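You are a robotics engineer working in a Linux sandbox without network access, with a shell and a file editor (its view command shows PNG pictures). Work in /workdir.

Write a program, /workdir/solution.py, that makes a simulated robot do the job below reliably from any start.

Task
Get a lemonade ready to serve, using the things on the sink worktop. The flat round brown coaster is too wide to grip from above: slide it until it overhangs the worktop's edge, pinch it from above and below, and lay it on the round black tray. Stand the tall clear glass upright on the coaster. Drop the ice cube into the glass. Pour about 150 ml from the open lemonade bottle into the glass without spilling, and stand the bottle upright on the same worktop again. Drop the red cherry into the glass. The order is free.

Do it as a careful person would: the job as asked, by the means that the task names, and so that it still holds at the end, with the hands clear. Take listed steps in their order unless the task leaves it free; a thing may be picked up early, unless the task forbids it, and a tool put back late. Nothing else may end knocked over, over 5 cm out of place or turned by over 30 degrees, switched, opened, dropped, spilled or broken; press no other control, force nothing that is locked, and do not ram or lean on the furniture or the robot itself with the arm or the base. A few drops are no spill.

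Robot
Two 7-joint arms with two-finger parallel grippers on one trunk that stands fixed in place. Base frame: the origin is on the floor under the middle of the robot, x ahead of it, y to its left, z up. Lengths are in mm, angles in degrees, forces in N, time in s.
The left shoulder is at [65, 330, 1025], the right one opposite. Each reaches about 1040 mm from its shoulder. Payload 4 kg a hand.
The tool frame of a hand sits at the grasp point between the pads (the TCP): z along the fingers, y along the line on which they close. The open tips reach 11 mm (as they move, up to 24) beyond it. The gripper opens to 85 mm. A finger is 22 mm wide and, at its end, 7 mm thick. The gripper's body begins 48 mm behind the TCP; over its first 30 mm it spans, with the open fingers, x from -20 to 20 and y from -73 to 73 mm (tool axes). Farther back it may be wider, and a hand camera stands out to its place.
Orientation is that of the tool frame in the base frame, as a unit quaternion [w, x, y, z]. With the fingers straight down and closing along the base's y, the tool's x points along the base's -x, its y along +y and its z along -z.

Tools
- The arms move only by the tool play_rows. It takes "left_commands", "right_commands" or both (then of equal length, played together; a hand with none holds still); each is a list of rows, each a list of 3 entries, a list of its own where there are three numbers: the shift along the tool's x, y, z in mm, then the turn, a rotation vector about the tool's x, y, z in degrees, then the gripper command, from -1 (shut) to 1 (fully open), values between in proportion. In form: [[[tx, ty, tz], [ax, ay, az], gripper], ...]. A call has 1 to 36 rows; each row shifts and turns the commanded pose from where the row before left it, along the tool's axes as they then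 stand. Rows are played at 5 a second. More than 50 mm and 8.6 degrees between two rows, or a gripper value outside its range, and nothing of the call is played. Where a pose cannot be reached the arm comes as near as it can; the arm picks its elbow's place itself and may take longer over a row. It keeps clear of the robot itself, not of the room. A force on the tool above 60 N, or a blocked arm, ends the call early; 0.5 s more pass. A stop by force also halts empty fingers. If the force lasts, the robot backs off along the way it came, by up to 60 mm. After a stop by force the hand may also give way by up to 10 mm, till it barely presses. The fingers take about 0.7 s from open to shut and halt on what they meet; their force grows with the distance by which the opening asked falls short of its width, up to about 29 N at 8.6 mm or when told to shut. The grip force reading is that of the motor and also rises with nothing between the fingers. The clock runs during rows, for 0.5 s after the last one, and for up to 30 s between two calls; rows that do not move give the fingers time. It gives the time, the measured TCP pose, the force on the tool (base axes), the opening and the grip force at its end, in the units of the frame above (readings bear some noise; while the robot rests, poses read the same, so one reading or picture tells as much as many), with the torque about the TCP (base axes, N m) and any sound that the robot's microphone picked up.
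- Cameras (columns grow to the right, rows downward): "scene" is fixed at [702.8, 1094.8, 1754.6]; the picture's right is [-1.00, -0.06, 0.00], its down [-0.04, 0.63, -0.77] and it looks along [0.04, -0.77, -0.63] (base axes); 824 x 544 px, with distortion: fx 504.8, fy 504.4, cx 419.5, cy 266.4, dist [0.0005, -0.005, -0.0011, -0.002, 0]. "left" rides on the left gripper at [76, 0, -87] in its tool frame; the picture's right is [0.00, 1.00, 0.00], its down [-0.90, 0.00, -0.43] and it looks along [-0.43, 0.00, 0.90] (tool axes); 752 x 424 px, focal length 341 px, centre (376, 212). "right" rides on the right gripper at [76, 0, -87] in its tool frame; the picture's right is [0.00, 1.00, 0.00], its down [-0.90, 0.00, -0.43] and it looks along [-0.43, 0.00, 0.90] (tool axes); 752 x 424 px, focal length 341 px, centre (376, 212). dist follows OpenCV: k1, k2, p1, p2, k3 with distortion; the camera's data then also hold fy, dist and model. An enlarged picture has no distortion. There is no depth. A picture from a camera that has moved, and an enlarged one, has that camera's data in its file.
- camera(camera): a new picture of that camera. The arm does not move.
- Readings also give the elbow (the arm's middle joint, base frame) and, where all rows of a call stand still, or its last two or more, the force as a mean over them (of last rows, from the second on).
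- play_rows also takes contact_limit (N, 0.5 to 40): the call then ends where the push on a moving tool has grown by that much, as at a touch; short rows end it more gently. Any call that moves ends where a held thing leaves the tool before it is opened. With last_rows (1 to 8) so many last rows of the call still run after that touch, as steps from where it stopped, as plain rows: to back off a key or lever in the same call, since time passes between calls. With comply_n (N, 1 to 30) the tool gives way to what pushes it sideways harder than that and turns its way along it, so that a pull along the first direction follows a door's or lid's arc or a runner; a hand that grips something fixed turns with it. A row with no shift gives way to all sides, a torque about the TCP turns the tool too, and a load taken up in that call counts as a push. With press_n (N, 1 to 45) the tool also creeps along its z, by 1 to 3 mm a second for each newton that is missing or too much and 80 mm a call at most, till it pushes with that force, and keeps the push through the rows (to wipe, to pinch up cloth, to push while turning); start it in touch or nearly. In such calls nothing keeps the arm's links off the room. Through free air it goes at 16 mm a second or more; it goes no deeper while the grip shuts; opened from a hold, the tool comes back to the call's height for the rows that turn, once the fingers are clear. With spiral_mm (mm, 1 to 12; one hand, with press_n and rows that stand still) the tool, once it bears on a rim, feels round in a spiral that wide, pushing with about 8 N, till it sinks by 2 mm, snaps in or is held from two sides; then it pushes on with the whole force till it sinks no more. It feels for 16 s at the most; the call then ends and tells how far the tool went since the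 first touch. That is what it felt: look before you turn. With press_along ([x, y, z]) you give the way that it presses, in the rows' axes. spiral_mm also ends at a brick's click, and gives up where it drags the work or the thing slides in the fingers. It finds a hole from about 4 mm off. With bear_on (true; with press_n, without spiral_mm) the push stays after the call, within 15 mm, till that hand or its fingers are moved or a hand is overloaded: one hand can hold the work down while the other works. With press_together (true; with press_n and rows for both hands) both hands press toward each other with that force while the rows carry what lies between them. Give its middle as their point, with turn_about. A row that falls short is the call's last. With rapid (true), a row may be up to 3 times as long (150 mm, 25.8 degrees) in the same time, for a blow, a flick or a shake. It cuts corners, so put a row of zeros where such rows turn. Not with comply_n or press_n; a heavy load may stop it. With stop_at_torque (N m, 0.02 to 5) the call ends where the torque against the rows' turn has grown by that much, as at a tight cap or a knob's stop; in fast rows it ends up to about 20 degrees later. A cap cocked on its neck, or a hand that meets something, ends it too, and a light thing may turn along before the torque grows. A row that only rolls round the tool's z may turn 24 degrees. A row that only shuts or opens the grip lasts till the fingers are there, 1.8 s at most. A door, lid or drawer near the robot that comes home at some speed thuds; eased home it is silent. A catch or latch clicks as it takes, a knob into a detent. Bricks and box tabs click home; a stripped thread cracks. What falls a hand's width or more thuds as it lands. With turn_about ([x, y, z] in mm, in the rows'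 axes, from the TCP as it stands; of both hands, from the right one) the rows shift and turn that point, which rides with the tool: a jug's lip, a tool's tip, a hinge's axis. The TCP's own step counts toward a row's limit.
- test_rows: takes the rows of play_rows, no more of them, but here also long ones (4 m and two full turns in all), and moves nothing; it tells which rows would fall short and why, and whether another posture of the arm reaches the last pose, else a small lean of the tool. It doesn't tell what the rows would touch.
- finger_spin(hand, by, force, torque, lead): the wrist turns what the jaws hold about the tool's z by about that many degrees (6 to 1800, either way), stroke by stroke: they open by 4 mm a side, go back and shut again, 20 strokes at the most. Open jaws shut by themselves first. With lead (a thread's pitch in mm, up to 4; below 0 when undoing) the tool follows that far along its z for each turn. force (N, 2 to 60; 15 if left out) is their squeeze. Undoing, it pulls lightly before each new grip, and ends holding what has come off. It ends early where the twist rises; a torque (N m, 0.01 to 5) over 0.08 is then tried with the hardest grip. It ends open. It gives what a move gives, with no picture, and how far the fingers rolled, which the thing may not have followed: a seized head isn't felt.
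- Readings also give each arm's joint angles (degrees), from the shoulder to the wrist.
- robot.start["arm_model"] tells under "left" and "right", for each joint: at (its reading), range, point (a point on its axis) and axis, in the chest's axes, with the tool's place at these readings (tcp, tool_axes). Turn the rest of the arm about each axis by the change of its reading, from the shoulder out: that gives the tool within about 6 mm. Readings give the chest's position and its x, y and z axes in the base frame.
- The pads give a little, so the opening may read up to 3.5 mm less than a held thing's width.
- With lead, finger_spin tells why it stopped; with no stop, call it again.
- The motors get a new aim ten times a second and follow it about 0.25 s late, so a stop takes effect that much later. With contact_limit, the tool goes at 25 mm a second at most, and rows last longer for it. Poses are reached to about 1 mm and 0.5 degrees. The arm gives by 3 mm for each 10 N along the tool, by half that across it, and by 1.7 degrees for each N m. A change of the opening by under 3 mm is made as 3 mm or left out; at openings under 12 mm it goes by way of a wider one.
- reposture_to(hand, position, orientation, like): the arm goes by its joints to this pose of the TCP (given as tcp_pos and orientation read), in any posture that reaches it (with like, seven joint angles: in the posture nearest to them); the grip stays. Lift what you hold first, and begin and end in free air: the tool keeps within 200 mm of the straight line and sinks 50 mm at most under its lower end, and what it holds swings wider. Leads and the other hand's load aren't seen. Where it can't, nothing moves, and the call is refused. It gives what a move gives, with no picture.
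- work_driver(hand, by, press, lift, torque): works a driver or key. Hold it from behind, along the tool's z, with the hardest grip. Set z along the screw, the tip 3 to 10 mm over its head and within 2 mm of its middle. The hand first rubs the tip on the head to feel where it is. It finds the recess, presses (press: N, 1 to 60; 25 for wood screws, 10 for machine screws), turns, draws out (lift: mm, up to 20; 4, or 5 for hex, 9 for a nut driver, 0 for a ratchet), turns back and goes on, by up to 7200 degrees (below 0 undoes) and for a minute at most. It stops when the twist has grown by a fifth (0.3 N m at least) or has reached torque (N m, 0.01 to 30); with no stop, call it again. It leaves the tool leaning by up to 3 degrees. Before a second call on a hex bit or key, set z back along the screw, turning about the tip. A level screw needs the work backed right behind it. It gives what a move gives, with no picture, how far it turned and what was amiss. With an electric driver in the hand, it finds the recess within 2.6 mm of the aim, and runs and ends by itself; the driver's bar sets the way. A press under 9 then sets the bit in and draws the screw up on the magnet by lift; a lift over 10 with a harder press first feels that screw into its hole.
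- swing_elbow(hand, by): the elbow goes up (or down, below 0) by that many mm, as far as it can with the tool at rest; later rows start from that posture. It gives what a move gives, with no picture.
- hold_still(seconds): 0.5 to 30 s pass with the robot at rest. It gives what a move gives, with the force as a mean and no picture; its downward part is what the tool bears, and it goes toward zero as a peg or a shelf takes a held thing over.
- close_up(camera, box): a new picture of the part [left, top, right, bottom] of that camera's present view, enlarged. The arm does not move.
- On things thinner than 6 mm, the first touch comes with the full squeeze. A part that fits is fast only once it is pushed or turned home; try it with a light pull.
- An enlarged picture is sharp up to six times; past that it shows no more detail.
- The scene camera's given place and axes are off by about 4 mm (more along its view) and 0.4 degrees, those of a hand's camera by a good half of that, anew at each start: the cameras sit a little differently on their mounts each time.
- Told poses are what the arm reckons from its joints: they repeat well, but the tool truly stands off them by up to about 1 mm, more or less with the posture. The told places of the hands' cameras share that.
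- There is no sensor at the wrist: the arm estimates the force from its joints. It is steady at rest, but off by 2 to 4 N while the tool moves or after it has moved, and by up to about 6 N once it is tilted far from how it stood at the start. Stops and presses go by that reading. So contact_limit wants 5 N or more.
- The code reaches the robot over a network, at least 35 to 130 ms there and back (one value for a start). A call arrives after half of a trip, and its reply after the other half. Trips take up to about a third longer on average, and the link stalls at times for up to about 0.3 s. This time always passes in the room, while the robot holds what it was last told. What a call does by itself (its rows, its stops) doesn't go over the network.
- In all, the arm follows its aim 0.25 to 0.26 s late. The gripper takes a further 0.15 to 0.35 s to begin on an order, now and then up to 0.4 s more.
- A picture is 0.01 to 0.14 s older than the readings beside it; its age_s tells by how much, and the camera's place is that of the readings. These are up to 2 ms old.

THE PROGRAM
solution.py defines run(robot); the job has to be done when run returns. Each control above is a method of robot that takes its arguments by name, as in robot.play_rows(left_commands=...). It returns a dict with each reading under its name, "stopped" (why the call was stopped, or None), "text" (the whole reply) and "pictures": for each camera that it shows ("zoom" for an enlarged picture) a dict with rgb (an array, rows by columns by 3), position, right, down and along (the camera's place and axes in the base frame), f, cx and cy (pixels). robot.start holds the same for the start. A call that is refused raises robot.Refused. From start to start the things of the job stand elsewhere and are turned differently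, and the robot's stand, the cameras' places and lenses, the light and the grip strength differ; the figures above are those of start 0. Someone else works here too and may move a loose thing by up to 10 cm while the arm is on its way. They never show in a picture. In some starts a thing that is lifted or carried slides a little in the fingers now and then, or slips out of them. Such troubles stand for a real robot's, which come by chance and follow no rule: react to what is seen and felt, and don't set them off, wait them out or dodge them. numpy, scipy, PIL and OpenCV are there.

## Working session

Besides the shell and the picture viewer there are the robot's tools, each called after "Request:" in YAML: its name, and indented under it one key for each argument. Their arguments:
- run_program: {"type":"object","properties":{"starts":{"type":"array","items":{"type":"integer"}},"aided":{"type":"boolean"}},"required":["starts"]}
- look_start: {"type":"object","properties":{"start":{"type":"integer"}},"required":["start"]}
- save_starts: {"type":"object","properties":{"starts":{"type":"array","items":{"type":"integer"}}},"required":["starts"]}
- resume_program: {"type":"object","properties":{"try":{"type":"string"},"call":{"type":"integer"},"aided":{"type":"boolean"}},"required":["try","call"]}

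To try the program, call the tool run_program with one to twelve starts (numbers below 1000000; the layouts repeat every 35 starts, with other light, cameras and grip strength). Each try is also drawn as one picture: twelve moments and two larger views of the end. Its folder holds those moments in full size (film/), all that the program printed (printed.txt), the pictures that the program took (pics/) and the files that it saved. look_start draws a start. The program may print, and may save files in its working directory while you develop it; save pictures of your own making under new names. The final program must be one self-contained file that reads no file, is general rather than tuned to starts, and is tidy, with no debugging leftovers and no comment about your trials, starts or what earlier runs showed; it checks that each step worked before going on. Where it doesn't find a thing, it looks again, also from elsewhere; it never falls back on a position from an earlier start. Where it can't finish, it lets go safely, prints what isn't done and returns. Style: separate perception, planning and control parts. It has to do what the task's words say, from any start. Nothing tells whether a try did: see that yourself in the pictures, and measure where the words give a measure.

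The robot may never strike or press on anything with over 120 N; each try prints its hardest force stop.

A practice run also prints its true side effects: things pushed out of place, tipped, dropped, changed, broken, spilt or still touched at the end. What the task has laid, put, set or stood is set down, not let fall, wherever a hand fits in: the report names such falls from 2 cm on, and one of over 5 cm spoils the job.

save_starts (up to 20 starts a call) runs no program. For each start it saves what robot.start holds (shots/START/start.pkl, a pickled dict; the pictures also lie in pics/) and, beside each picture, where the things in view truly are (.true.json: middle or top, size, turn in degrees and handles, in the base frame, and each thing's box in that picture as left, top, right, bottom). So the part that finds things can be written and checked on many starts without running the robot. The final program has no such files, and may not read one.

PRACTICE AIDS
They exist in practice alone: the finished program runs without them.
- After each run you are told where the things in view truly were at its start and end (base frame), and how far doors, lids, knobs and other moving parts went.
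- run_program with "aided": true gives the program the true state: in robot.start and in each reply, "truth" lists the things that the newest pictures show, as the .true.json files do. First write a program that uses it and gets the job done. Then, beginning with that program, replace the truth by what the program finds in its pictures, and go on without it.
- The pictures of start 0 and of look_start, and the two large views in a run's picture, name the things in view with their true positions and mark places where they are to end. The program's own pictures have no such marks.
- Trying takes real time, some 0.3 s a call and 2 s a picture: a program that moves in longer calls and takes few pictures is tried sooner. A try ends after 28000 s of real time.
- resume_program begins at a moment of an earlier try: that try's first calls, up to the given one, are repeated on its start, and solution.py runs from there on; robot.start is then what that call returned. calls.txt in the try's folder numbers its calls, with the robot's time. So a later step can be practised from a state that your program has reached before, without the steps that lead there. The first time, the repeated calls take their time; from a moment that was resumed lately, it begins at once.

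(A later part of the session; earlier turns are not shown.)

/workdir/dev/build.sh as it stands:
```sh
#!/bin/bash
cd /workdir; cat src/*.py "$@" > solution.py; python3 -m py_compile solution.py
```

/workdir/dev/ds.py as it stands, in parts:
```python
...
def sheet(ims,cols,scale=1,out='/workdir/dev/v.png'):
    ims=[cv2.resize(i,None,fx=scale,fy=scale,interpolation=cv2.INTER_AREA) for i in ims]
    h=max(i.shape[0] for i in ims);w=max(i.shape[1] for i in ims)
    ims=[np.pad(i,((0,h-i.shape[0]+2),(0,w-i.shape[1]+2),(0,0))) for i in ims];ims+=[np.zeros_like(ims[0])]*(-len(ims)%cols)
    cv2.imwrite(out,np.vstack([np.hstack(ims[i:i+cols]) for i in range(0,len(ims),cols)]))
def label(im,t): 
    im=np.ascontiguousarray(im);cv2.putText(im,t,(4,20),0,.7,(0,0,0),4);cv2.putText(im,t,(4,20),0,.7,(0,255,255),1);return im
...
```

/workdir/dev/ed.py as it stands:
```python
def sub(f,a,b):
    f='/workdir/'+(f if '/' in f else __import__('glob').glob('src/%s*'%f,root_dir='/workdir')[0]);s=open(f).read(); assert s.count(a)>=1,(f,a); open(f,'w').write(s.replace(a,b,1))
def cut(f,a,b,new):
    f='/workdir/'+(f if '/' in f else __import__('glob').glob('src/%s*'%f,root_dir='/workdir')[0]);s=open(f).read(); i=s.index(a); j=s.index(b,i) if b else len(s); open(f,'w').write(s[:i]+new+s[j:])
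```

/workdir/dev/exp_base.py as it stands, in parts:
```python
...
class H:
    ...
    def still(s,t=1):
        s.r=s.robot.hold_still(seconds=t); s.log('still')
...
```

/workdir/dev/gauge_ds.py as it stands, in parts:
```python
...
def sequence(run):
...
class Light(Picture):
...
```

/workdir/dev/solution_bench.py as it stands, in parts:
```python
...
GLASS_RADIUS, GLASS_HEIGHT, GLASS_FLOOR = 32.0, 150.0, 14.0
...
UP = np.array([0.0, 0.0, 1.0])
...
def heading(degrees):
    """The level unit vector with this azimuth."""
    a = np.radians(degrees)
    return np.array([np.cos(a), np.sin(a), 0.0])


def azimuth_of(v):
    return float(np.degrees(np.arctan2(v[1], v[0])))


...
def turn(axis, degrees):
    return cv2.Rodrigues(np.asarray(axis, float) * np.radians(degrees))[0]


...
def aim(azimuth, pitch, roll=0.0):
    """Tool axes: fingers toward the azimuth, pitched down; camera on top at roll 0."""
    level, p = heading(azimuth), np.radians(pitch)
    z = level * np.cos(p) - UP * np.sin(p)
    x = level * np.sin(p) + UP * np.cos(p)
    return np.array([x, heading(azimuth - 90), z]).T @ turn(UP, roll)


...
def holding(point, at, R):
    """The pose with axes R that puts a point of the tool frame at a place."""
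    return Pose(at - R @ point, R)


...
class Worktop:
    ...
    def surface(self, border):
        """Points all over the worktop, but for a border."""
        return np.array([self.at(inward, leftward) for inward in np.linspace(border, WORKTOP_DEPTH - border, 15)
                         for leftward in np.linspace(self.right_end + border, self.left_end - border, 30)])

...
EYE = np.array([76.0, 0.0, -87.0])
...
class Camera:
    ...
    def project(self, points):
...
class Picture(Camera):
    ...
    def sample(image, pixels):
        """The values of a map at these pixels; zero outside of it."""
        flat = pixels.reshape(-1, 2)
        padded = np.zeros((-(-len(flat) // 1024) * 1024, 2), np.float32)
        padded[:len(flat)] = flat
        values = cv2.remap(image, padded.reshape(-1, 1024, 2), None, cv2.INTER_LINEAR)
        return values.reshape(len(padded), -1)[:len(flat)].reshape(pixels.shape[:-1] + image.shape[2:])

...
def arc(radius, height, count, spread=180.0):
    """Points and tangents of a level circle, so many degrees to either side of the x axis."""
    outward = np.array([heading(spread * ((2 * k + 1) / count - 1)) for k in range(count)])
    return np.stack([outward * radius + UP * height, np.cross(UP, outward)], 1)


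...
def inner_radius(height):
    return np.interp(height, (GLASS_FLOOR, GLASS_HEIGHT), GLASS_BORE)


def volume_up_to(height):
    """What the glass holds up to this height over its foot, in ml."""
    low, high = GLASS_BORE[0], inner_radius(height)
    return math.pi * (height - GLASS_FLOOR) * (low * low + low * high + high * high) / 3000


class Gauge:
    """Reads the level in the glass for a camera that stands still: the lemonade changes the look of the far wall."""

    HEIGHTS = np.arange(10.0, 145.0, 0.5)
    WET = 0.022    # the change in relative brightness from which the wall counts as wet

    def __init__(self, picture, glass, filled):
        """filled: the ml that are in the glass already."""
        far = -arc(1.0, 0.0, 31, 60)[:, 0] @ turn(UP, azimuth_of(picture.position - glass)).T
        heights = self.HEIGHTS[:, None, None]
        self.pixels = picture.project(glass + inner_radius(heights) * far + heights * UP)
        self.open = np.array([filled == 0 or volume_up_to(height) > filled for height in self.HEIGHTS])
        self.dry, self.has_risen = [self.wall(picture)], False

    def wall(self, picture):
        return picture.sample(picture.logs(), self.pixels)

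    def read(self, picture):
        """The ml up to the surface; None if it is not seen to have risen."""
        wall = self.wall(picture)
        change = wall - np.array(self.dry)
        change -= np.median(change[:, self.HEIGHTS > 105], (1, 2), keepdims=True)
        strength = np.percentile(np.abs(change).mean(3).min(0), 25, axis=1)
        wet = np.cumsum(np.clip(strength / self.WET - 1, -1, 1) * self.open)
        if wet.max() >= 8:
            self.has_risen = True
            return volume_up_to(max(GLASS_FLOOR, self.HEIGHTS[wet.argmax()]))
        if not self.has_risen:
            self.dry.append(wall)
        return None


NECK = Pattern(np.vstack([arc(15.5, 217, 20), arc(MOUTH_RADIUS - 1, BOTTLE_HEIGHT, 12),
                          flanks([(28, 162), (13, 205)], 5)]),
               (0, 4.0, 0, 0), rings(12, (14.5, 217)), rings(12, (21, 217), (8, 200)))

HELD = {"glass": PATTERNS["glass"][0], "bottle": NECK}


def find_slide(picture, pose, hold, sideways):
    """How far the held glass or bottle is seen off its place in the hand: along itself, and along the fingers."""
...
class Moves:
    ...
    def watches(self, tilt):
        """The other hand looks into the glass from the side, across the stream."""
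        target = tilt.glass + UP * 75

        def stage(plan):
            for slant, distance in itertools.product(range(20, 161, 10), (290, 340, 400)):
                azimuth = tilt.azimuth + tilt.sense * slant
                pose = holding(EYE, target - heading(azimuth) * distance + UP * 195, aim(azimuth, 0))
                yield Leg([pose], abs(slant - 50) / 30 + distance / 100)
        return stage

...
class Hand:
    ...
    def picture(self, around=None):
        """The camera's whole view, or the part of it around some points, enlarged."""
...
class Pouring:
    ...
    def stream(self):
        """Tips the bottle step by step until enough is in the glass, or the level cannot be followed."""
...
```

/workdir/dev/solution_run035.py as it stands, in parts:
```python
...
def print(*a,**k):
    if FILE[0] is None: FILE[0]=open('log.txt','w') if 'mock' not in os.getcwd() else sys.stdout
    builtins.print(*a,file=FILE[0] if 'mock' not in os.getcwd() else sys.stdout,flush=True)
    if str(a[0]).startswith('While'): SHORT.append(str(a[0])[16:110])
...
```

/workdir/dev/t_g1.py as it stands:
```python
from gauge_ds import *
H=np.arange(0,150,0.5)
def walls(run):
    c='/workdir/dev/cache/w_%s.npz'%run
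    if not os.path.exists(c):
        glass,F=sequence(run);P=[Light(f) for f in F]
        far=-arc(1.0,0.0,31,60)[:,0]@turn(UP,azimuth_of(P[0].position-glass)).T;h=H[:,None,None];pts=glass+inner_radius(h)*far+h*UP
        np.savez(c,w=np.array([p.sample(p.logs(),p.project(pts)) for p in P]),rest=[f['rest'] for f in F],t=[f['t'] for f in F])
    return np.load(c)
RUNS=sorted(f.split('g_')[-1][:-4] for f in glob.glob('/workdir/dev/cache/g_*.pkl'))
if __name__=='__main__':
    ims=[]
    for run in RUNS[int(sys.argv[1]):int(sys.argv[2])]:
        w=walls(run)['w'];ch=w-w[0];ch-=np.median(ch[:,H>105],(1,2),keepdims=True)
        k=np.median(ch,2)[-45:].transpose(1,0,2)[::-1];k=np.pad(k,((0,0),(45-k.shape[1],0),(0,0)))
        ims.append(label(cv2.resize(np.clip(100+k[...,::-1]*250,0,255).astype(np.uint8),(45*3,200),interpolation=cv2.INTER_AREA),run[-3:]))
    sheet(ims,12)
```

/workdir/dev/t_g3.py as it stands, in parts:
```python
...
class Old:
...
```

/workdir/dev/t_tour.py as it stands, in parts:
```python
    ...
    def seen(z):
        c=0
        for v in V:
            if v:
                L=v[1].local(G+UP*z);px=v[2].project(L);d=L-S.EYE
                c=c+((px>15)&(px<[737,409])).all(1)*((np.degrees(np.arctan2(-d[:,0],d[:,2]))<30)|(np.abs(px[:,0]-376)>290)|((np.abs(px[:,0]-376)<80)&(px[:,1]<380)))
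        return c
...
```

View /workdir/dev/v.png

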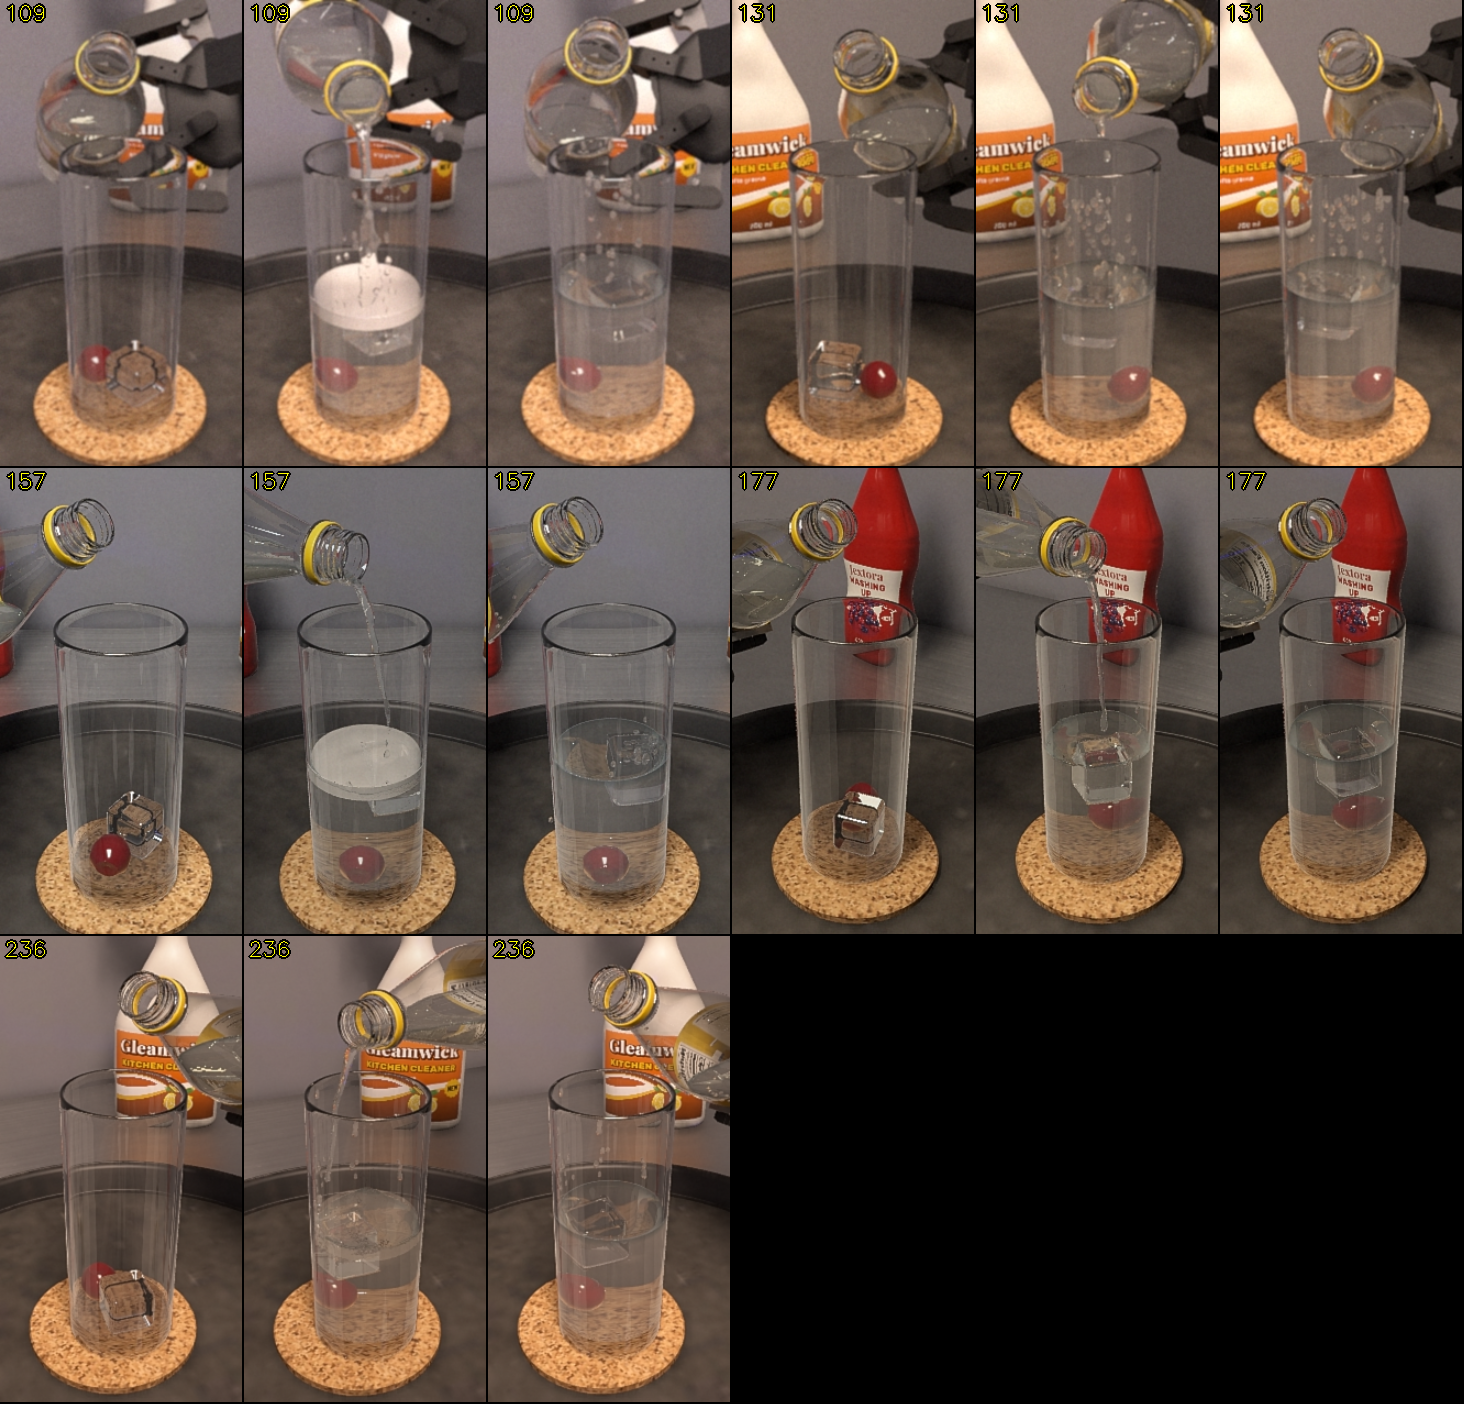

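```bash
cd /workdir; export OMP_NUM_THREADS=1 OPENBLAS_NUM_THREADS=1
head -30 src/00_head.py
python - <<'EOF'
import sys;sys.path.insert(0,'dev')
from ed import *
cut('26','class Gauge:','NECK = Pattern','''class Gauge:
    """Reads the level in the glass for a camera that stands still.

    The surface shows as a step in the brightness of the far wall that was not there while the wall was dry.
    """

    HEIGHTS = np.arange(0.0, GLASS_HEIGHT, 0.5)
    STEP = np.repeat([1.0, 0.0, -1.0], (8, 3, 8)) / 8
    CLEAR = 0.08    # the size from which a step counts, against the brightness of the dry wall

    def __init__(self, picture, glass, filled):
        """filled: the ml that are in the glass already."""
        far = -arc(1.0, 0.0, 31, 60)[:, 0] @ turn(UP, azimuth_of(picture.position - glass)).T
        heights = self.HEIGHTS[:, None, None]
        self.points = glass + inner_radius(heights) * far + heights * UP
        self.level = np.interp(filled, volume_up_to(self.HEIGHTS), self.HEIGHTS)
        self.walls, self.levels, self.has_risen = [self.wall(picture)], [self.level - 6], False

    def wall(self, picture):
        """The light that comes from the far wall, by height and direction."""
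        colours = picture.sample(cv2.GaussianBlur(np.float32(picture.rgb), (0, 0), 0.7), picture.project(self.points))
        return (np.maximum(colours, 1.0) ** 2.2).mean(2)

    def steps(self, wall):
        """For each height, the step that is new against all earlier views of it dry, bar one."""
        earlier, above = np.array(self.walls), self.HEIGHTS > 105
        exposures = np.median(earlier[:, above] / wall[above], (1, 2), keepdims=True)
        changes = (wall * exposures - earlier) / (2.2 * np.median(earlier[0, np.abs(self.HEIGHTS - 65) < 20]))
        steps = np.abs(np.median(ndimage.correlate1d(changes, self.STEP, axis=1), axis=2))
        dry = self.HEIGHTS > np.array(self.levels)[:, None] + 6
        ranked = np.sort(np.where(dry, steps, np.inf), axis=0)[:2]
        return np.where(np.isfinite(ranked), ranked, 0.0).max(0)

    def read(self, picture):
        """The ml up to the surface; None if it is not seen."""
        wall = self.wall(picture)
        steps = self.steps(wall)
        clear = self.HEIGHTS[(steps > self.CLEAR) & (np.abs(self.HEIGHTS - self.level - 10) < 22)]
        if len(clear):
            self.level = self.HEIGHTS[np.argmax(steps * (np.abs(self.HEIGHTS - clear[-1] + 2) <= 2))]
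            self.has_risen = True
        if len(clear) or not self.has_risen:
            self.walls.append(wall)
            self.levels.append(self.level if self.has_risen else self.levels[0])
        return volume_up_to(max(GLASS_FLOOR, self.level)) if len(clear) else None


''')
EOF
grep -n "ndimage\|^from\|^import" src/*.py
```

```text
"""Get a lemonade ready to serve: coaster on the tray, glass on the coaster, ice, cherry, 150 ml.

The file has four parts. Geometry and the model of the room come first. Perception finds the
things in pictures. Planning chooses a hand and its poses, and moves nothing. Control drives the
robot, and the job at the end puts the steps together and checks each of them.
"""
import copy
import itertools
import math
import random
from contextlib import suppress
from dataclasses import dataclass, field, replace
from functools import cached_property, lru_cache, partial
from typing import Callable

import cv2
import numpy as np
from scipy import ndimage
from scipy.spatial import cKDTree
from scipy.spatial.transform import Rotation
src/00_head.py:7:import copy
src/00_head.py:8:import itertools
src/00_head.py:9:import math
src/00_head.py:10:import random
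src/00_head.py:11:from contextlib import suppress
src/00_head.py:12:from dataclasses import dataclass, field, replace
src/00_head.py:13:from functools import cached_property, lru_cache, partial
src/00_head.py:14:from typing import Callable
src/00_head.py:16:import cv2
src/00_head.py:17:import numpy as np
src/00_head.py:18:from scipy import ndimage
src/00_head.py:19:from scipy.spatial import cKDTree
src/00_head.py:20:from scipy.spatial.transform import Rotation
src/22_patterns.py:147:    peaks = np.flatnonzero((scores == ndimage.maximum_filter(scores, 5)) & allowed)
src/24_find.py:99:    peaks = (scores == ndimage.maximum_filter1d(scores, 7)) & (scores >= 0.6 * scores.max())
src/26_pour_sight.py:41:        steps = np.abs(np.median(ndimage.correlate1d(changes, self.STEP, axis=1), axis=2))
```

```bash
cd /workdir; export OMP_NUM_THREADS=1 OPENBLAS_NUM_THREADS=1
python - <<'EOF'
import sys;sys.path.insert(0,'dev')
from ed import *
sub('26','''        self.walls, self.levels, self.has_risen = [self.wall(picture)], [self.level - 6], False''','''        self.walls, self.dry_from, self.has_risen = [self.wall(picture)], [self.level], False''')
sub('26','''        dry = self.HEIGHTS > np.array(self.levels)[:, None] + 6
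        ranked = np.sort(np.where(dry, steps, np.inf), axis=0)[:2]
''','''        ranked = np.sort(np.where(self.HEIGHTS > np.array(self.dry_from)[:, None], steps, np.inf), axis=0)[:2]
''')
cut('26','        clear = self.HEIGHTS[(steps','NECK = Pattern','''        rises = self.HEIGHTS - self.level
        clear = self.HEIGHTS[(steps > self.CLEAR) & (rises > -14) & (rises < 32)]
        if len(clear):
            self.level = self.HEIGHTS[np.argmax(steps * (np.abs(clear[-1] - 2 - self.HEIGHTS) <= 2))]
            self.has_risen = True
        if len(clear) or not self.has_risen:
            self.walls.append(wall)
            self.dry_from.append(self.level + 6 * self.has_risen)
        return volume_up_to(max(GLASS_FLOOR, self.level)) if len(clear) else None


''')
sub('34','''pose = holding(EYE, target - heading(azimuth) * distance + UP * 195, aim(azimuth, 0))''','''pose = holding(EYE, target + (UP * 0.67 - heading(azimuth)) * distance, aim(azimuth, 0))''')
sub('34','''"""The other hand looks into the glass from the side, across the stream."""''','''"""The other hand looks across the stream, so steeply that the dark tray lies behind the surface."""''')
EOF
dev/build.sh; cp solution.py dev/solution_bench.py; cd dev
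cat > t_g5.py <<'EOF'
from t_g1 import *
from t_g3 import Old
ims=[];diff=[];fin=[];above=[]
for run in RUNS:
    glass,F=sequence(run);d=walls(run);w=d['w'];o=Old(w[0]);g=Gauge(Light(F[0]),glass,0);K=[];L=[];O=[];A=[]
    for f,x in zip(F[1:],w[1:]):
        p=Light(f);E=g.steps(g.wall(p));K.append(E);v=g.read(p);L.append(None if v is None else g.level);O.append(o.read(x))
        A.append(E[(H>g.level+6*g.has_risen)&(H<g.level+32)].max())
    f=next((i for i,l in enumerate(L) if l),len(L));pk=K[-1][H==g.level][0] if L[-1] else 0
    print(run[-3:],' '.join('%s%s'%('r'*int(r),'-' if a is None else round(a)) for a,r in list(zip(L,d['rest'][1:]))[max(f-1,0):]),'| old',O[-1],'new',L[-1],'rest %.2f dry max %.3f'%(pk,max(A[:max(f,1)])), 'ml %.0f'%(volume_up_to(g.level)-19))
    if L[-1] and O[-1] and abs(L[-1]-O[-1])<4: fin.append(L[-1]-O[-1]);diff+=[a-b for a,b in zip(L,O) if a and b and a>60 and abs(a-b)<4]
    k=np.array(K)[-40:].T[::-1];k=np.pad(k,((0,0),(40-k.shape[1],0)));k=np.hstack([k,k[:,-1:],k[:,-1:],k[:,-1:]])
    im=np.zeros(k.shape+(3,),np.uint8);im[k>.04]=(120,0,0);im[k>.06]=(0,150,0);im[k>.08]=(0,220,220);im[k>.15]=(255,255,255)
    ims.append(label(cv2.resize(im,(43*3,200),interpolation=cv2.INTER_NEAREST),run[-3:]))
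sheet([np.pad(i,((0,1),(0,1),(0,0)),constant_values=90) for i in ims],12);print(np.mean(fin),np.std(fin),np.mean(diff),np.std(diff))
EOF
time python t_g5.py
```

```text
106 - 27 30 42 47 50 56 60 66 70 74 78 80 r82 | old 81.5 new 81.5 rest 0.15 dry max 0.047 ml 147
108 - 28 26 32 41 44 48 54 60 64 70 72 76 81 r82 | old 82.5 new 82.0 rest 0.16 dry max 0.021 ml 149
109 - 29 29 40 45 48 53 57 62 67 72 76 81 r82 | old 81.5 new 82.5 rest 0.27 dry max 0.024 ml 150
112 - 23 32 38 44 50 56 60 70 70 72 77 80 81 82 r84 | old 85.0 new 84.5 rest 0.50 dry max 0.060 ml 155
113 - 30 30 38 44 46 50 55 60 65 70 74 80 r82 | old 80.5 new 81.5 rest 0.16 dry max 0.050 ml 147
114 - 34 29 36 46 54 62 66 69 74 78 80 82 r84 | old 83.0 new 83.5 rest 0.27 dry max 0.016 ml 152
116 - 28 28 33 45 52 58 62 67 71 77 80 r80 | old 80.5 new 80.5 rest 0.43 dry max 0.035 ml 145
117 - 30 32 37 46 49 52 58 64 69 72 76 78 80 82 r84 | old 84.5 new 84.5 rest 0.17 dry max 0.022 ml 155
118 - 16 26 31 42 46 50 54 61 66 70 74 78 r78 | old 80.0 new 78.5 rest 0.18 dry max 0.023 ml 140
120 - 28 27 38 46 50 54 60 64 68 73 78 81 r82 | old 83.0 new 82.5 rest 0.46 dry max 0.029 ml 150
131 - 34 36 36 44 49 54 57 62 68 70 79 r78 78 78 78 78 79 78 r86 | old 84.5 new 86.0 rest 0.11 dry max 0.030 ml 159
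156 - 36 36 39 46 52 55 60 66 70 74 78 82 r82 | old 82.5 new 82.0 rest 0.52 dry max 0.047 ml 149
157 - 32 34 36 37 44 48 51 56 60 66 70 75 80 82 r84 | old 83.5 new 83.5 rest 0.13 dry max 0.024 ml 152
158 - 32 31 40 48 53 56 62 67 72 76 79 80 r82 | old 81.5 new 82.0 rest 0.32 dry max 0.024 ml 149
159 - 24 34 41 48 55 58 60 68 73 76 78 81 82 r84 | old 84.5 new 84.0 rest 0.28 dry max 0.056 ml 154
160 - 22 24 36 46 50 55 60 64 71 76 78 78 81 82 r84 | old 94.0 new 84.5 rest 0.28 dry max 0.049 ml 155
163 - 28 36 35 46 48 52 60 66 68 72 76 81 r82 | old 82.5 new 82.0 rest 0.14 dry max 0.037 ml 149
165 - 34 33 42 46 51 57 61 64 70 76 79 80 82 r83 | old 83.0 new 83.0 rest 0.22 dry max 0.033 ml 151
167 - 22 32 42 46 50 56 64 66 70 75 80 83 r84 | old 83.5 new 84.0 rest 0.36 dry max 0.033 ml 154
168 - 28 28 34 45 50 54 58 63 68 72 77 82 r83 | old 83.5 new 83.0 rest 0.47 dry max 0.039 ml 151
169 - 22 28 28 31 38 48 52 55 59 64 70 74 76 80 r82 | old 82.5 new 82.5 rest 0.69 dry max 0.050 ml 150
171 - 36 39 38 41 46 50 55 60 64 70 75 80 r80 | old 80.5 new 80.5 rest 0.52 dry max 0.042 ml 145
175 - 30 32 38 44 49 53 58 62 66 74 77 78 80 80 81 r84 | old 84.0 new 84.0 rest 0.36 dry max 0.030 ml 154
176 - 23 32 40 48 61 64 70 76 79 80 82 r83 | old 82.5 new 83.0 rest 0.16 dry max 0.030 ml 151
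177 - 23 21 27 36 40 45 48 54 60 68 72 76 79 81 r83 | old 83.5 new 83.0 rest 0.35 dry max 0.047 ml 151
179 - 30 27 34 46 54 59 64 66 72 78 80 r82 | old 81.5 new 82.0 rest 0.17 dry max 0.035 ml 149
180 - 32 32 44 50 54 60 64 69 74 77 80 r81 | old 81.5 new 81.0 rest 0.19 dry max 0.027 ml 146
182 - 22 30 50 55 58 62 66 72 76 80 82 r82 | old 83.5 new 82.5 rest 0.47 dry max 0.066 ml 150
185 - 23 29 38 46 56 60 64 69 74 78 82 r83 | old 83.5 new 83.0 rest 0.20 dry max 0.072 ml 151
192 - 20 22 34 42 48 52 61 64 68 72 76 81 r82 | old 82.5 new 82.5 rest 0.18 dry max 0.014 ml 150
201 - 30 29 37 44 47 50 56 62 66 71 76 78 80 82 r84 | old 84.0 new 84.5 rest 0.18 dry max 0.026 ml 155
207 - 19 - - - - - - - - - - - - - - - - - - - - - - 20 21 30 40 46 56 60 64 68 73 78 82 r82 | old 82.0 new 82.5 rest 0.25 dry max 0.023 ml 150
208 - 16 28 32 44 48 52 57 62 69 72 76 80 82 83 r86 | old 85.0 new 85.5 rest 0.20 dry max 0.016 ml 157
209 - 18 23 34 41 46 48 56 56 65 71 76 80 81 r82 | old 82.0 new 82.0 rest 0.33 dry max 0.031 ml 149
213 - 29 32 44 48 51 55 62 66 70 74 78 80 81 r84 | old 83.0 new 83.5 rest 0.18 dry max 0.021 ml 152
216 - 19 22 28 r34 34 35 36 40 42 46 52 r58 58 61 63 66 70 r75 76 78 78 80 80 82 r84 | old 84.0 new 83.5 rest 0.57 dry max 0.058 ml 152
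218 - 22 24 38 49 53 58 64 68 72 76 80 84 r84 | old 85.0 new 84.0 rest 0.20 dry max 0.013 ml 154
219 - 20 24 34 44 50 56 60 63 70 74 78 80 81 82 84 r86 | old 87.0 new 86.5 rest 0.39 dry max 0.023 ml 160
221 - 29 31 36 45 48 50 56 62 66 71 76 80 r81 | old 81.5 new 81.0 rest 0.30 dry max 0.042 ml 146
222 - 22 30 38 44 47 52 58 64 68 72 76 79 81 r82 | old 82.5 new 82.0 rest 0.16 dry max 0.016 ml 149
223 - 22 26 36 46 49 54 58 63 70 74 76 80 r82 | old 82.0 new 82.5 rest 0.38 dry max 0.049 ml 150
224 - 18 29 34 42 46 50 56 62 66 68 88 78 80 r82 | old 82.0 new 82.0 rest 0.29 dry max 0.019 ml 149
225 - 31 28 35 42 48 51 56 62 66 70 74 78 80 r82 | old 82.0 new 81.5 rest 0.46 dry max 0.063 ml 147
226 - 21 26 36 44 49 52 57 64 68 73 77 80 82 r84 | old 83.5 new 83.5 rest 0.18 dry max 0.026 ml 152
228 - 20 28 35 42 46 54 58 61 66 70 75 80 r81 | old 81.5 new 81.0 rest 0.30 dry max 0.024 ml 146
229 - 28 36 42 46 52 56 59 66 70 76 80 r81 | old 81.0 new 81.0 rest 0.25 dry max 0.020 ml 146
230 r- | old 92.0 new None rest 0.00 dry max 0.026 ml -19
231 - 40 34 35 35 40 47 50 57 61 68 72 74 78 80 r81 | old 81.5 new 81.0 rest 0.40 dry max 0.038 ml 146
232 - 18 30 27 42 46 51 58 60 64 69 74 80 r80 | old 81.0 new 80.5 rest 0.38 dry max 0.061 ml 145
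233 - 18 28 36 44 50 52 56 62 67 72 76 80 82 r82 | old 82.5 new 82.0 rest 0.17 dry max 0.021 ml 149
234 - 28 26 33 42 48 54 58 62 68 72 76 79 81 r82 | old 82.0 new 82.5 rest 0.30 dry max 0.027 ml 150
235 - 17 26 32 37 42 46 50 56 60 65 70 72 74 76 r78 | old 78.0 new 78.5 rest 0.19 dry max 0.021 ml 140
236 - 20 22 32 40 46 50 54 60 64 70 74 78 80 r82 | old 82.5 new 82.0 rest 0.13 dry max 0.023 ml 149
237 r- | old None new None rest 0.00 dry max 0.040 ml -19
238 - 24 24 34 45 50 54 58 62 68 74 78 80 84 r84 | old 94.0 new 83.5 rest 0.45 dry max 0.029 ml 152
239 - 28 23 28 37 43 46 50 54 60 64 70 74 78 r80 | old 80.0 new 80.0 rest 0.37 dry max 0.032 ml 143
240 - 36 40 34 42 46 50 54 59 64 68 73 78 81 r83 | old 82.5 new 83.0 rest 0.17 dry max 0.019 ml 151
241 - 32 36 43 48 52 55 62 66 70 74 77 81 r82 | old 82.0 new 82.0 rest 0.38 dry max 0.032 ml 149
-0.06481481481481481 0.553158408564587 -0.21351351351351353 0.4400013281074318
real	1m43.970s
user	1m39.386s
sys	0m3.557s
```

View /workdir/dev/v.png

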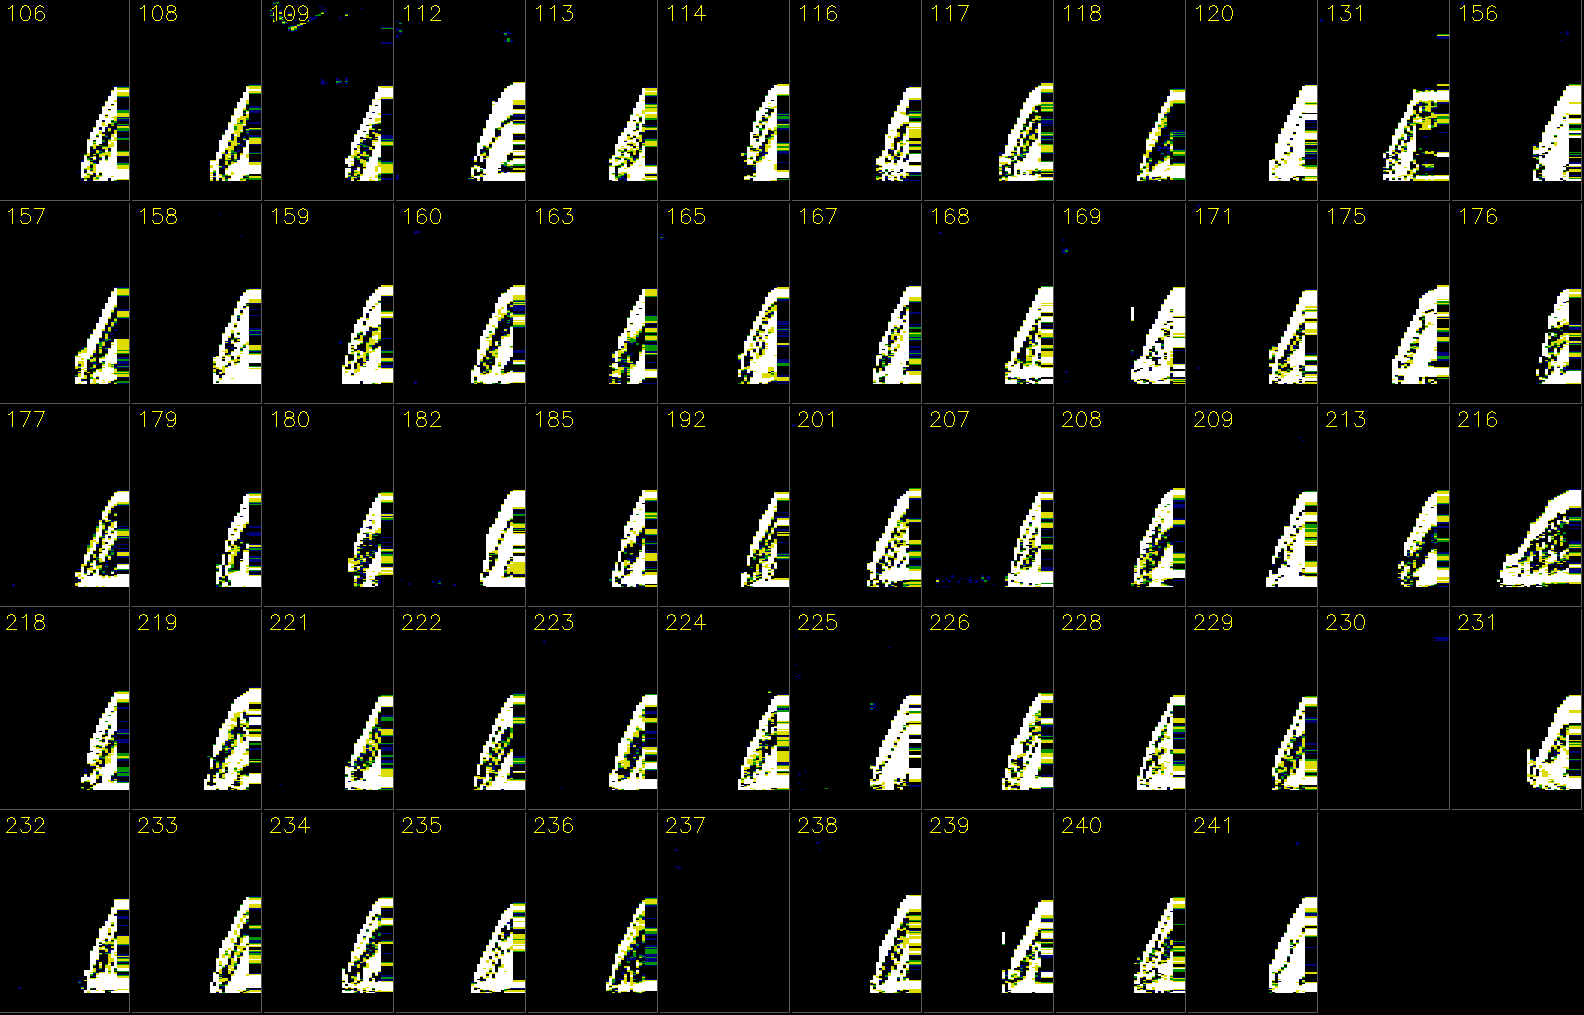

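```bash
cd /workdir; export OMP_NUM_THREADS=1 OPENBLAS_NUM_THREADS=1
python - <<'EOF'
import sys;sys.path.insert(0,'dev')
from ed import *
sub('26','steps = np.abs(np.median(ndimage.correlate1d(changes, self.STEP, axis=1), axis=2))','steps = np.median(ndimage.correlate1d(changes, self.STEP, axis=1), axis=2)')
sub('26','''    CLEAR = 0.08    # the size from which a step counts, against the brightness of the dry wall''','''    FIRST, LATER = 0.15, 0.08    # the sizes from which a step counts, against the brightness of the dry wall''')
sub('26','''        clear = self.HEIGHTS[(steps > self.CLEAR) & (rises > -14) & (rises < 32)]''','''        clear = self.HEIGHTS[(steps > (self.LATER if self.has_risen else self.FIRST)) & (rises > -14) & (rises < 32)]''')
sub('26','''The surface shows as a step in the brightness of the far wall that was not there while the wall was dry.''','''The far wall is brighter below the surface: a step that was not there while the wall was dry.''')
sub('26','''np.where(np.isfinite(ranked), ranked, 0.0).max(0)''','''np.where(np.isfinite(ranked), ranked, 0.0).max(0)''')
EOF
dev/build.sh; cp solution.py dev/solution_bench.py; cd dev; python t_g5.py
```

```text
106 - 24 30 42 47 50 56 60 66 70 74 78 80 r82 | old 81.5 new 81.5 rest 0.15 dry max 0.026 ml 147
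108 - 28 26 32 41 44 48 54 60 64 70 72 76 81 r82 | old 82.5 new 82.0 rest 0.16 dry max 0.020 ml 149
109 - 29 29 40 45 48 53 57 62 67 72 76 81 r82 | old 81.5 new 82.5 rest 0.27 dry max 0.024 ml 150
112 - 23 32 38 44 50 56 60 70 70 72 77 80 81 82 r84 | old 85.0 new 84.5 rest 0.50 dry max 0.027 ml 155
113 - 30 30 38 44 46 50 55 60 65 70 74 80 r82 | old 80.5 new 81.5 rest 0.16 dry max 0.050 ml 147
114 - 36 46 54 62 66 69 74 78 80 82 r84 | old 83.0 new 83.5 rest 0.27 dry max 0.136 ml 152
116 - 28 28 33 45 52 58 62 67 71 77 80 r80 | old 80.5 new 80.5 rest 0.43 dry max 0.023 ml 145
117 - 30 32 37 46 49 52 58 64 69 72 76 78 80 82 r84 | old 84.5 new 84.5 rest 0.17 dry max 0.012 ml 155
118 - 16 26 31 42 46 50 54 61 66 70 74 78 r78 | old 80.0 new 78.5 rest 0.18 dry max 0.015 ml 140
120 - 28 27 38 46 50 54 60 64 68 73 78 81 r82 | old 83.0 new 82.5 rest 0.46 dry max 0.023 ml 150
131 - 34 36 36 44 49 54 57 62 68 70 79 r78 78 78 78 78 79 78 r78 | old 84.5 new 78.5 rest 0.38 dry max 0.030 ml 140
156 - 36 36 39 46 52 55 60 66 70 74 78 82 r82 | old 82.5 new 82.0 rest 0.52 dry max 0.026 ml 149
157 - 32 34 36 37 44 48 51 56 60 66 70 75 80 82 r84 | old 83.5 new 83.5 rest 0.13 dry max 0.024 ml 152
158 - 32 31 40 48 53 56 62 67 72 76 79 80 r82 | old 81.5 new 82.0 rest 0.32 dry max 0.023 ml 149
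159 - 24 34 41 48 55 58 60 68 73 76 78 81 82 r84 | old 84.5 new 84.0 rest 0.28 dry max 0.056 ml 154
160 - 22 24 36 46 50 55 60 64 71 76 78 78 81 82 r84 | old 94.0 new 84.5 rest 0.28 dry max 0.049 ml 155
163 - 21 36 35 46 48 52 60 66 68 72 76 81 r82 | old 82.5 new 82.0 rest 0.14 dry max 0.018 ml 149
165 - 34 33 42 46 51 57 61 64 70 76 79 80 82 r83 | old 83.0 new 83.0 rest 0.22 dry max 0.015 ml 151
167 - 22 32 42 46 50 56 64 66 70 75 80 83 r84 | old 83.5 new 84.0 rest 0.36 dry max 0.033 ml 154
168 - 28 28 34 45 50 54 58 63 68 72 77 82 r83 | old 83.5 new 83.0 rest 0.47 dry max 0.039 ml 151
169 - 28 28 31 38 48 52 55 59 64 70 74 76 80 r82 | old 82.5 new 82.5 rest 0.69 dry max 0.050 ml 150
171 - 36 39 38 41 46 50 55 60 64 70 75 80 r80 | old 80.5 new 80.5 rest 0.52 dry max 0.037 ml 145
175 - 30 32 38 44 49 53 58 62 66 74 77 78 80 80 81 r84 | old 84.0 new 84.0 rest 0.36 dry max 0.029 ml 154
176 - 23 32 40 48 61 64 70 76 79 80 82 r83 | old 82.5 new 83.0 rest 0.16 dry max 0.030 ml 151
177 - 23 21 27 36 40 45 48 54 60 68 72 76 79 81 r83 | old 83.5 new 83.0 rest 0.35 dry max 0.036 ml 151
179 - 30 27 34 46 54 59 64 66 72 78 80 r82 | old 81.5 new 82.0 rest 0.17 dry max 0.016 ml 149
180 - 28 32 44 50 54 60 64 69 74 77 80 r81 | old 81.5 new 81.0 rest 0.19 dry max 0.009 ml 146
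182 - 22 30 50 55 58 62 66 72 76 80 82 r82 | old 83.5 new 82.5 rest 0.47 dry max 0.066 ml 150
185 - 23 29 38 46 56 60 64 69 74 78 82 r83 | old 83.5 new 83.0 rest 0.20 dry max 0.029 ml 151
192 - 20 22 34 42 48 52 61 64 68 72 76 81 r82 | old 82.5 new 82.5 rest 0.18 dry max 0.010 ml 150
201 - 30 29 37 44 47 50 56 62 66 71 76 78 80 82 r84 | old 84.0 new 84.5 rest 0.18 dry max 0.019 ml 155
207 - 21 30 40 46 56 60 64 68 73 78 82 r82 | old 82.0 new 82.5 rest 0.25 dry max 0.092 ml 150
208 - 24 32 44 48 52 57 62 69 72 76 80 82 83 r86 | old 85.0 new 85.5 rest 0.20 dry max 0.101 ml 157
209 - 18 23 34 41 46 48 56 56 65 71 76 80 81 r82 | old 82.0 new 82.0 rest 0.33 dry max 0.031 ml 149
213 - 29 32 44 48 51 55 62 66 70 74 78 80 81 r84 | old 83.0 new 83.5 rest 0.18 dry max 0.021 ml 152
216 - 22 28 r34 34 35 36 40 42 46 52 r58 58 61 63 66 70 r75 76 78 78 80 80 82 r84 | old 84.0 new 83.5 rest 0.57 dry max 0.027 ml 152
218 - 22 24 38 49 53 58 64 68 72 76 80 84 r84 | old 85.0 new 84.0 rest 0.20 dry max 0.013 ml 154
219 - 20 24 34 44 50 56 60 63 70 74 78 80 81 82 84 r86 | old 87.0 new 86.5 rest 0.39 dry max 0.023 ml 160
221 - 29 31 36 45 48 50 56 62 66 71 76 80 r81 | old 81.5 new 81.0 rest 0.30 dry max 0.030 ml 146
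222 - 22 30 38 44 47 52 58 64 68 72 76 79 81 r82 | old 82.5 new 82.0 rest 0.16 dry max 0.011 ml 149
223 - 22 26 36 46 49 54 58 63 70 74 76 80 r82 | old 82.0 new 82.5 rest 0.38 dry max 0.033 ml 150
224 - 18 29 34 42 46 50 56 62 66 68 88 78 80 r82 | old 82.0 new 82.0 rest 0.29 dry max 0.019 ml 149
225 - 31 28 35 42 48 51 56 62 66 70 74 78 80 r82 | old 82.0 new 81.5 rest 0.46 dry max 0.063 ml 147
226 - 21 26 36 44 49 52 57 64 68 73 77 80 82 r84 | old 83.5 new 83.5 rest 0.18 dry max 0.026 ml 152
228 - 20 28 35 42 46 54 58 61 66 70 75 80 r81 | old 81.5 new 81.0 rest 0.30 dry max 0.024 ml 146
229 - 28 36 42 46 52 56 59 66 70 76 80 r81 | old 81.0 new 81.0 rest 0.25 dry max 0.014 ml 146
230 r- | old 92.0 new None rest 0.00 dry max 0.016 ml -19
231 - 40 34 35 35 40 47 50 57 61 68 72 74 78 80 r81 | old 81.5 new 81.0 rest 0.40 dry max 0.026 ml 146
232 - 30 27 42 46 51 58 60 64 69 74 80 r80 | old 81.0 new 80.5 rest 0.38 dry max 0.061 ml 145
233 - 18 28 36 44 50 52 56 62 67 72 76 80 82 r82 | old 82.5 new 82.0 rest 0.17 dry max 0.021 ml 149
234 - 28 26 33 42 48 54 58 62 68 72 76 79 81 r82 | old 82.0 new 82.5 rest 0.30 dry max 0.015 ml 150
235 - 16 26 32 37 42 46 50 56 60 65 70 72 74 76 r78 | old 78.0 new 78.5 rest 0.19 dry max 0.016 ml 140
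236 - 20 22 32 40 46 50 54 60 64 70 74 78 80 r82 | old 82.5 new 82.0 rest 0.13 dry max 0.023 ml 149
237 r- | old None new None rest 0.00 dry max 0.040 ml -19
238 - 20 24 34 45 50 54 58 62 68 74 78 80 84 r84 | old 94.0 new 83.5 rest 0.45 dry max 0.023 ml 152
239 - 28 23 28 37 43 46 50 54 60 64 70 74 78 r80 | old 80.0 new 80.0 rest 0.37 dry max 0.030 ml 143
240 - 28 40 34 42 46 50 54 59 64 68 73 78 81 r83 | old 82.5 new 83.0 rest 0.17 dry max 0.019 ml 151
241 - 31 36 43 48 52 55 62 66 70 74 77 81 r82 | old 82.0 new 82.0 rest 0.38 dry max 0.026 ml 149
-0.09433962264150944 0.5144754039409803 -0.1935933147632312 0.3888962476440609
```

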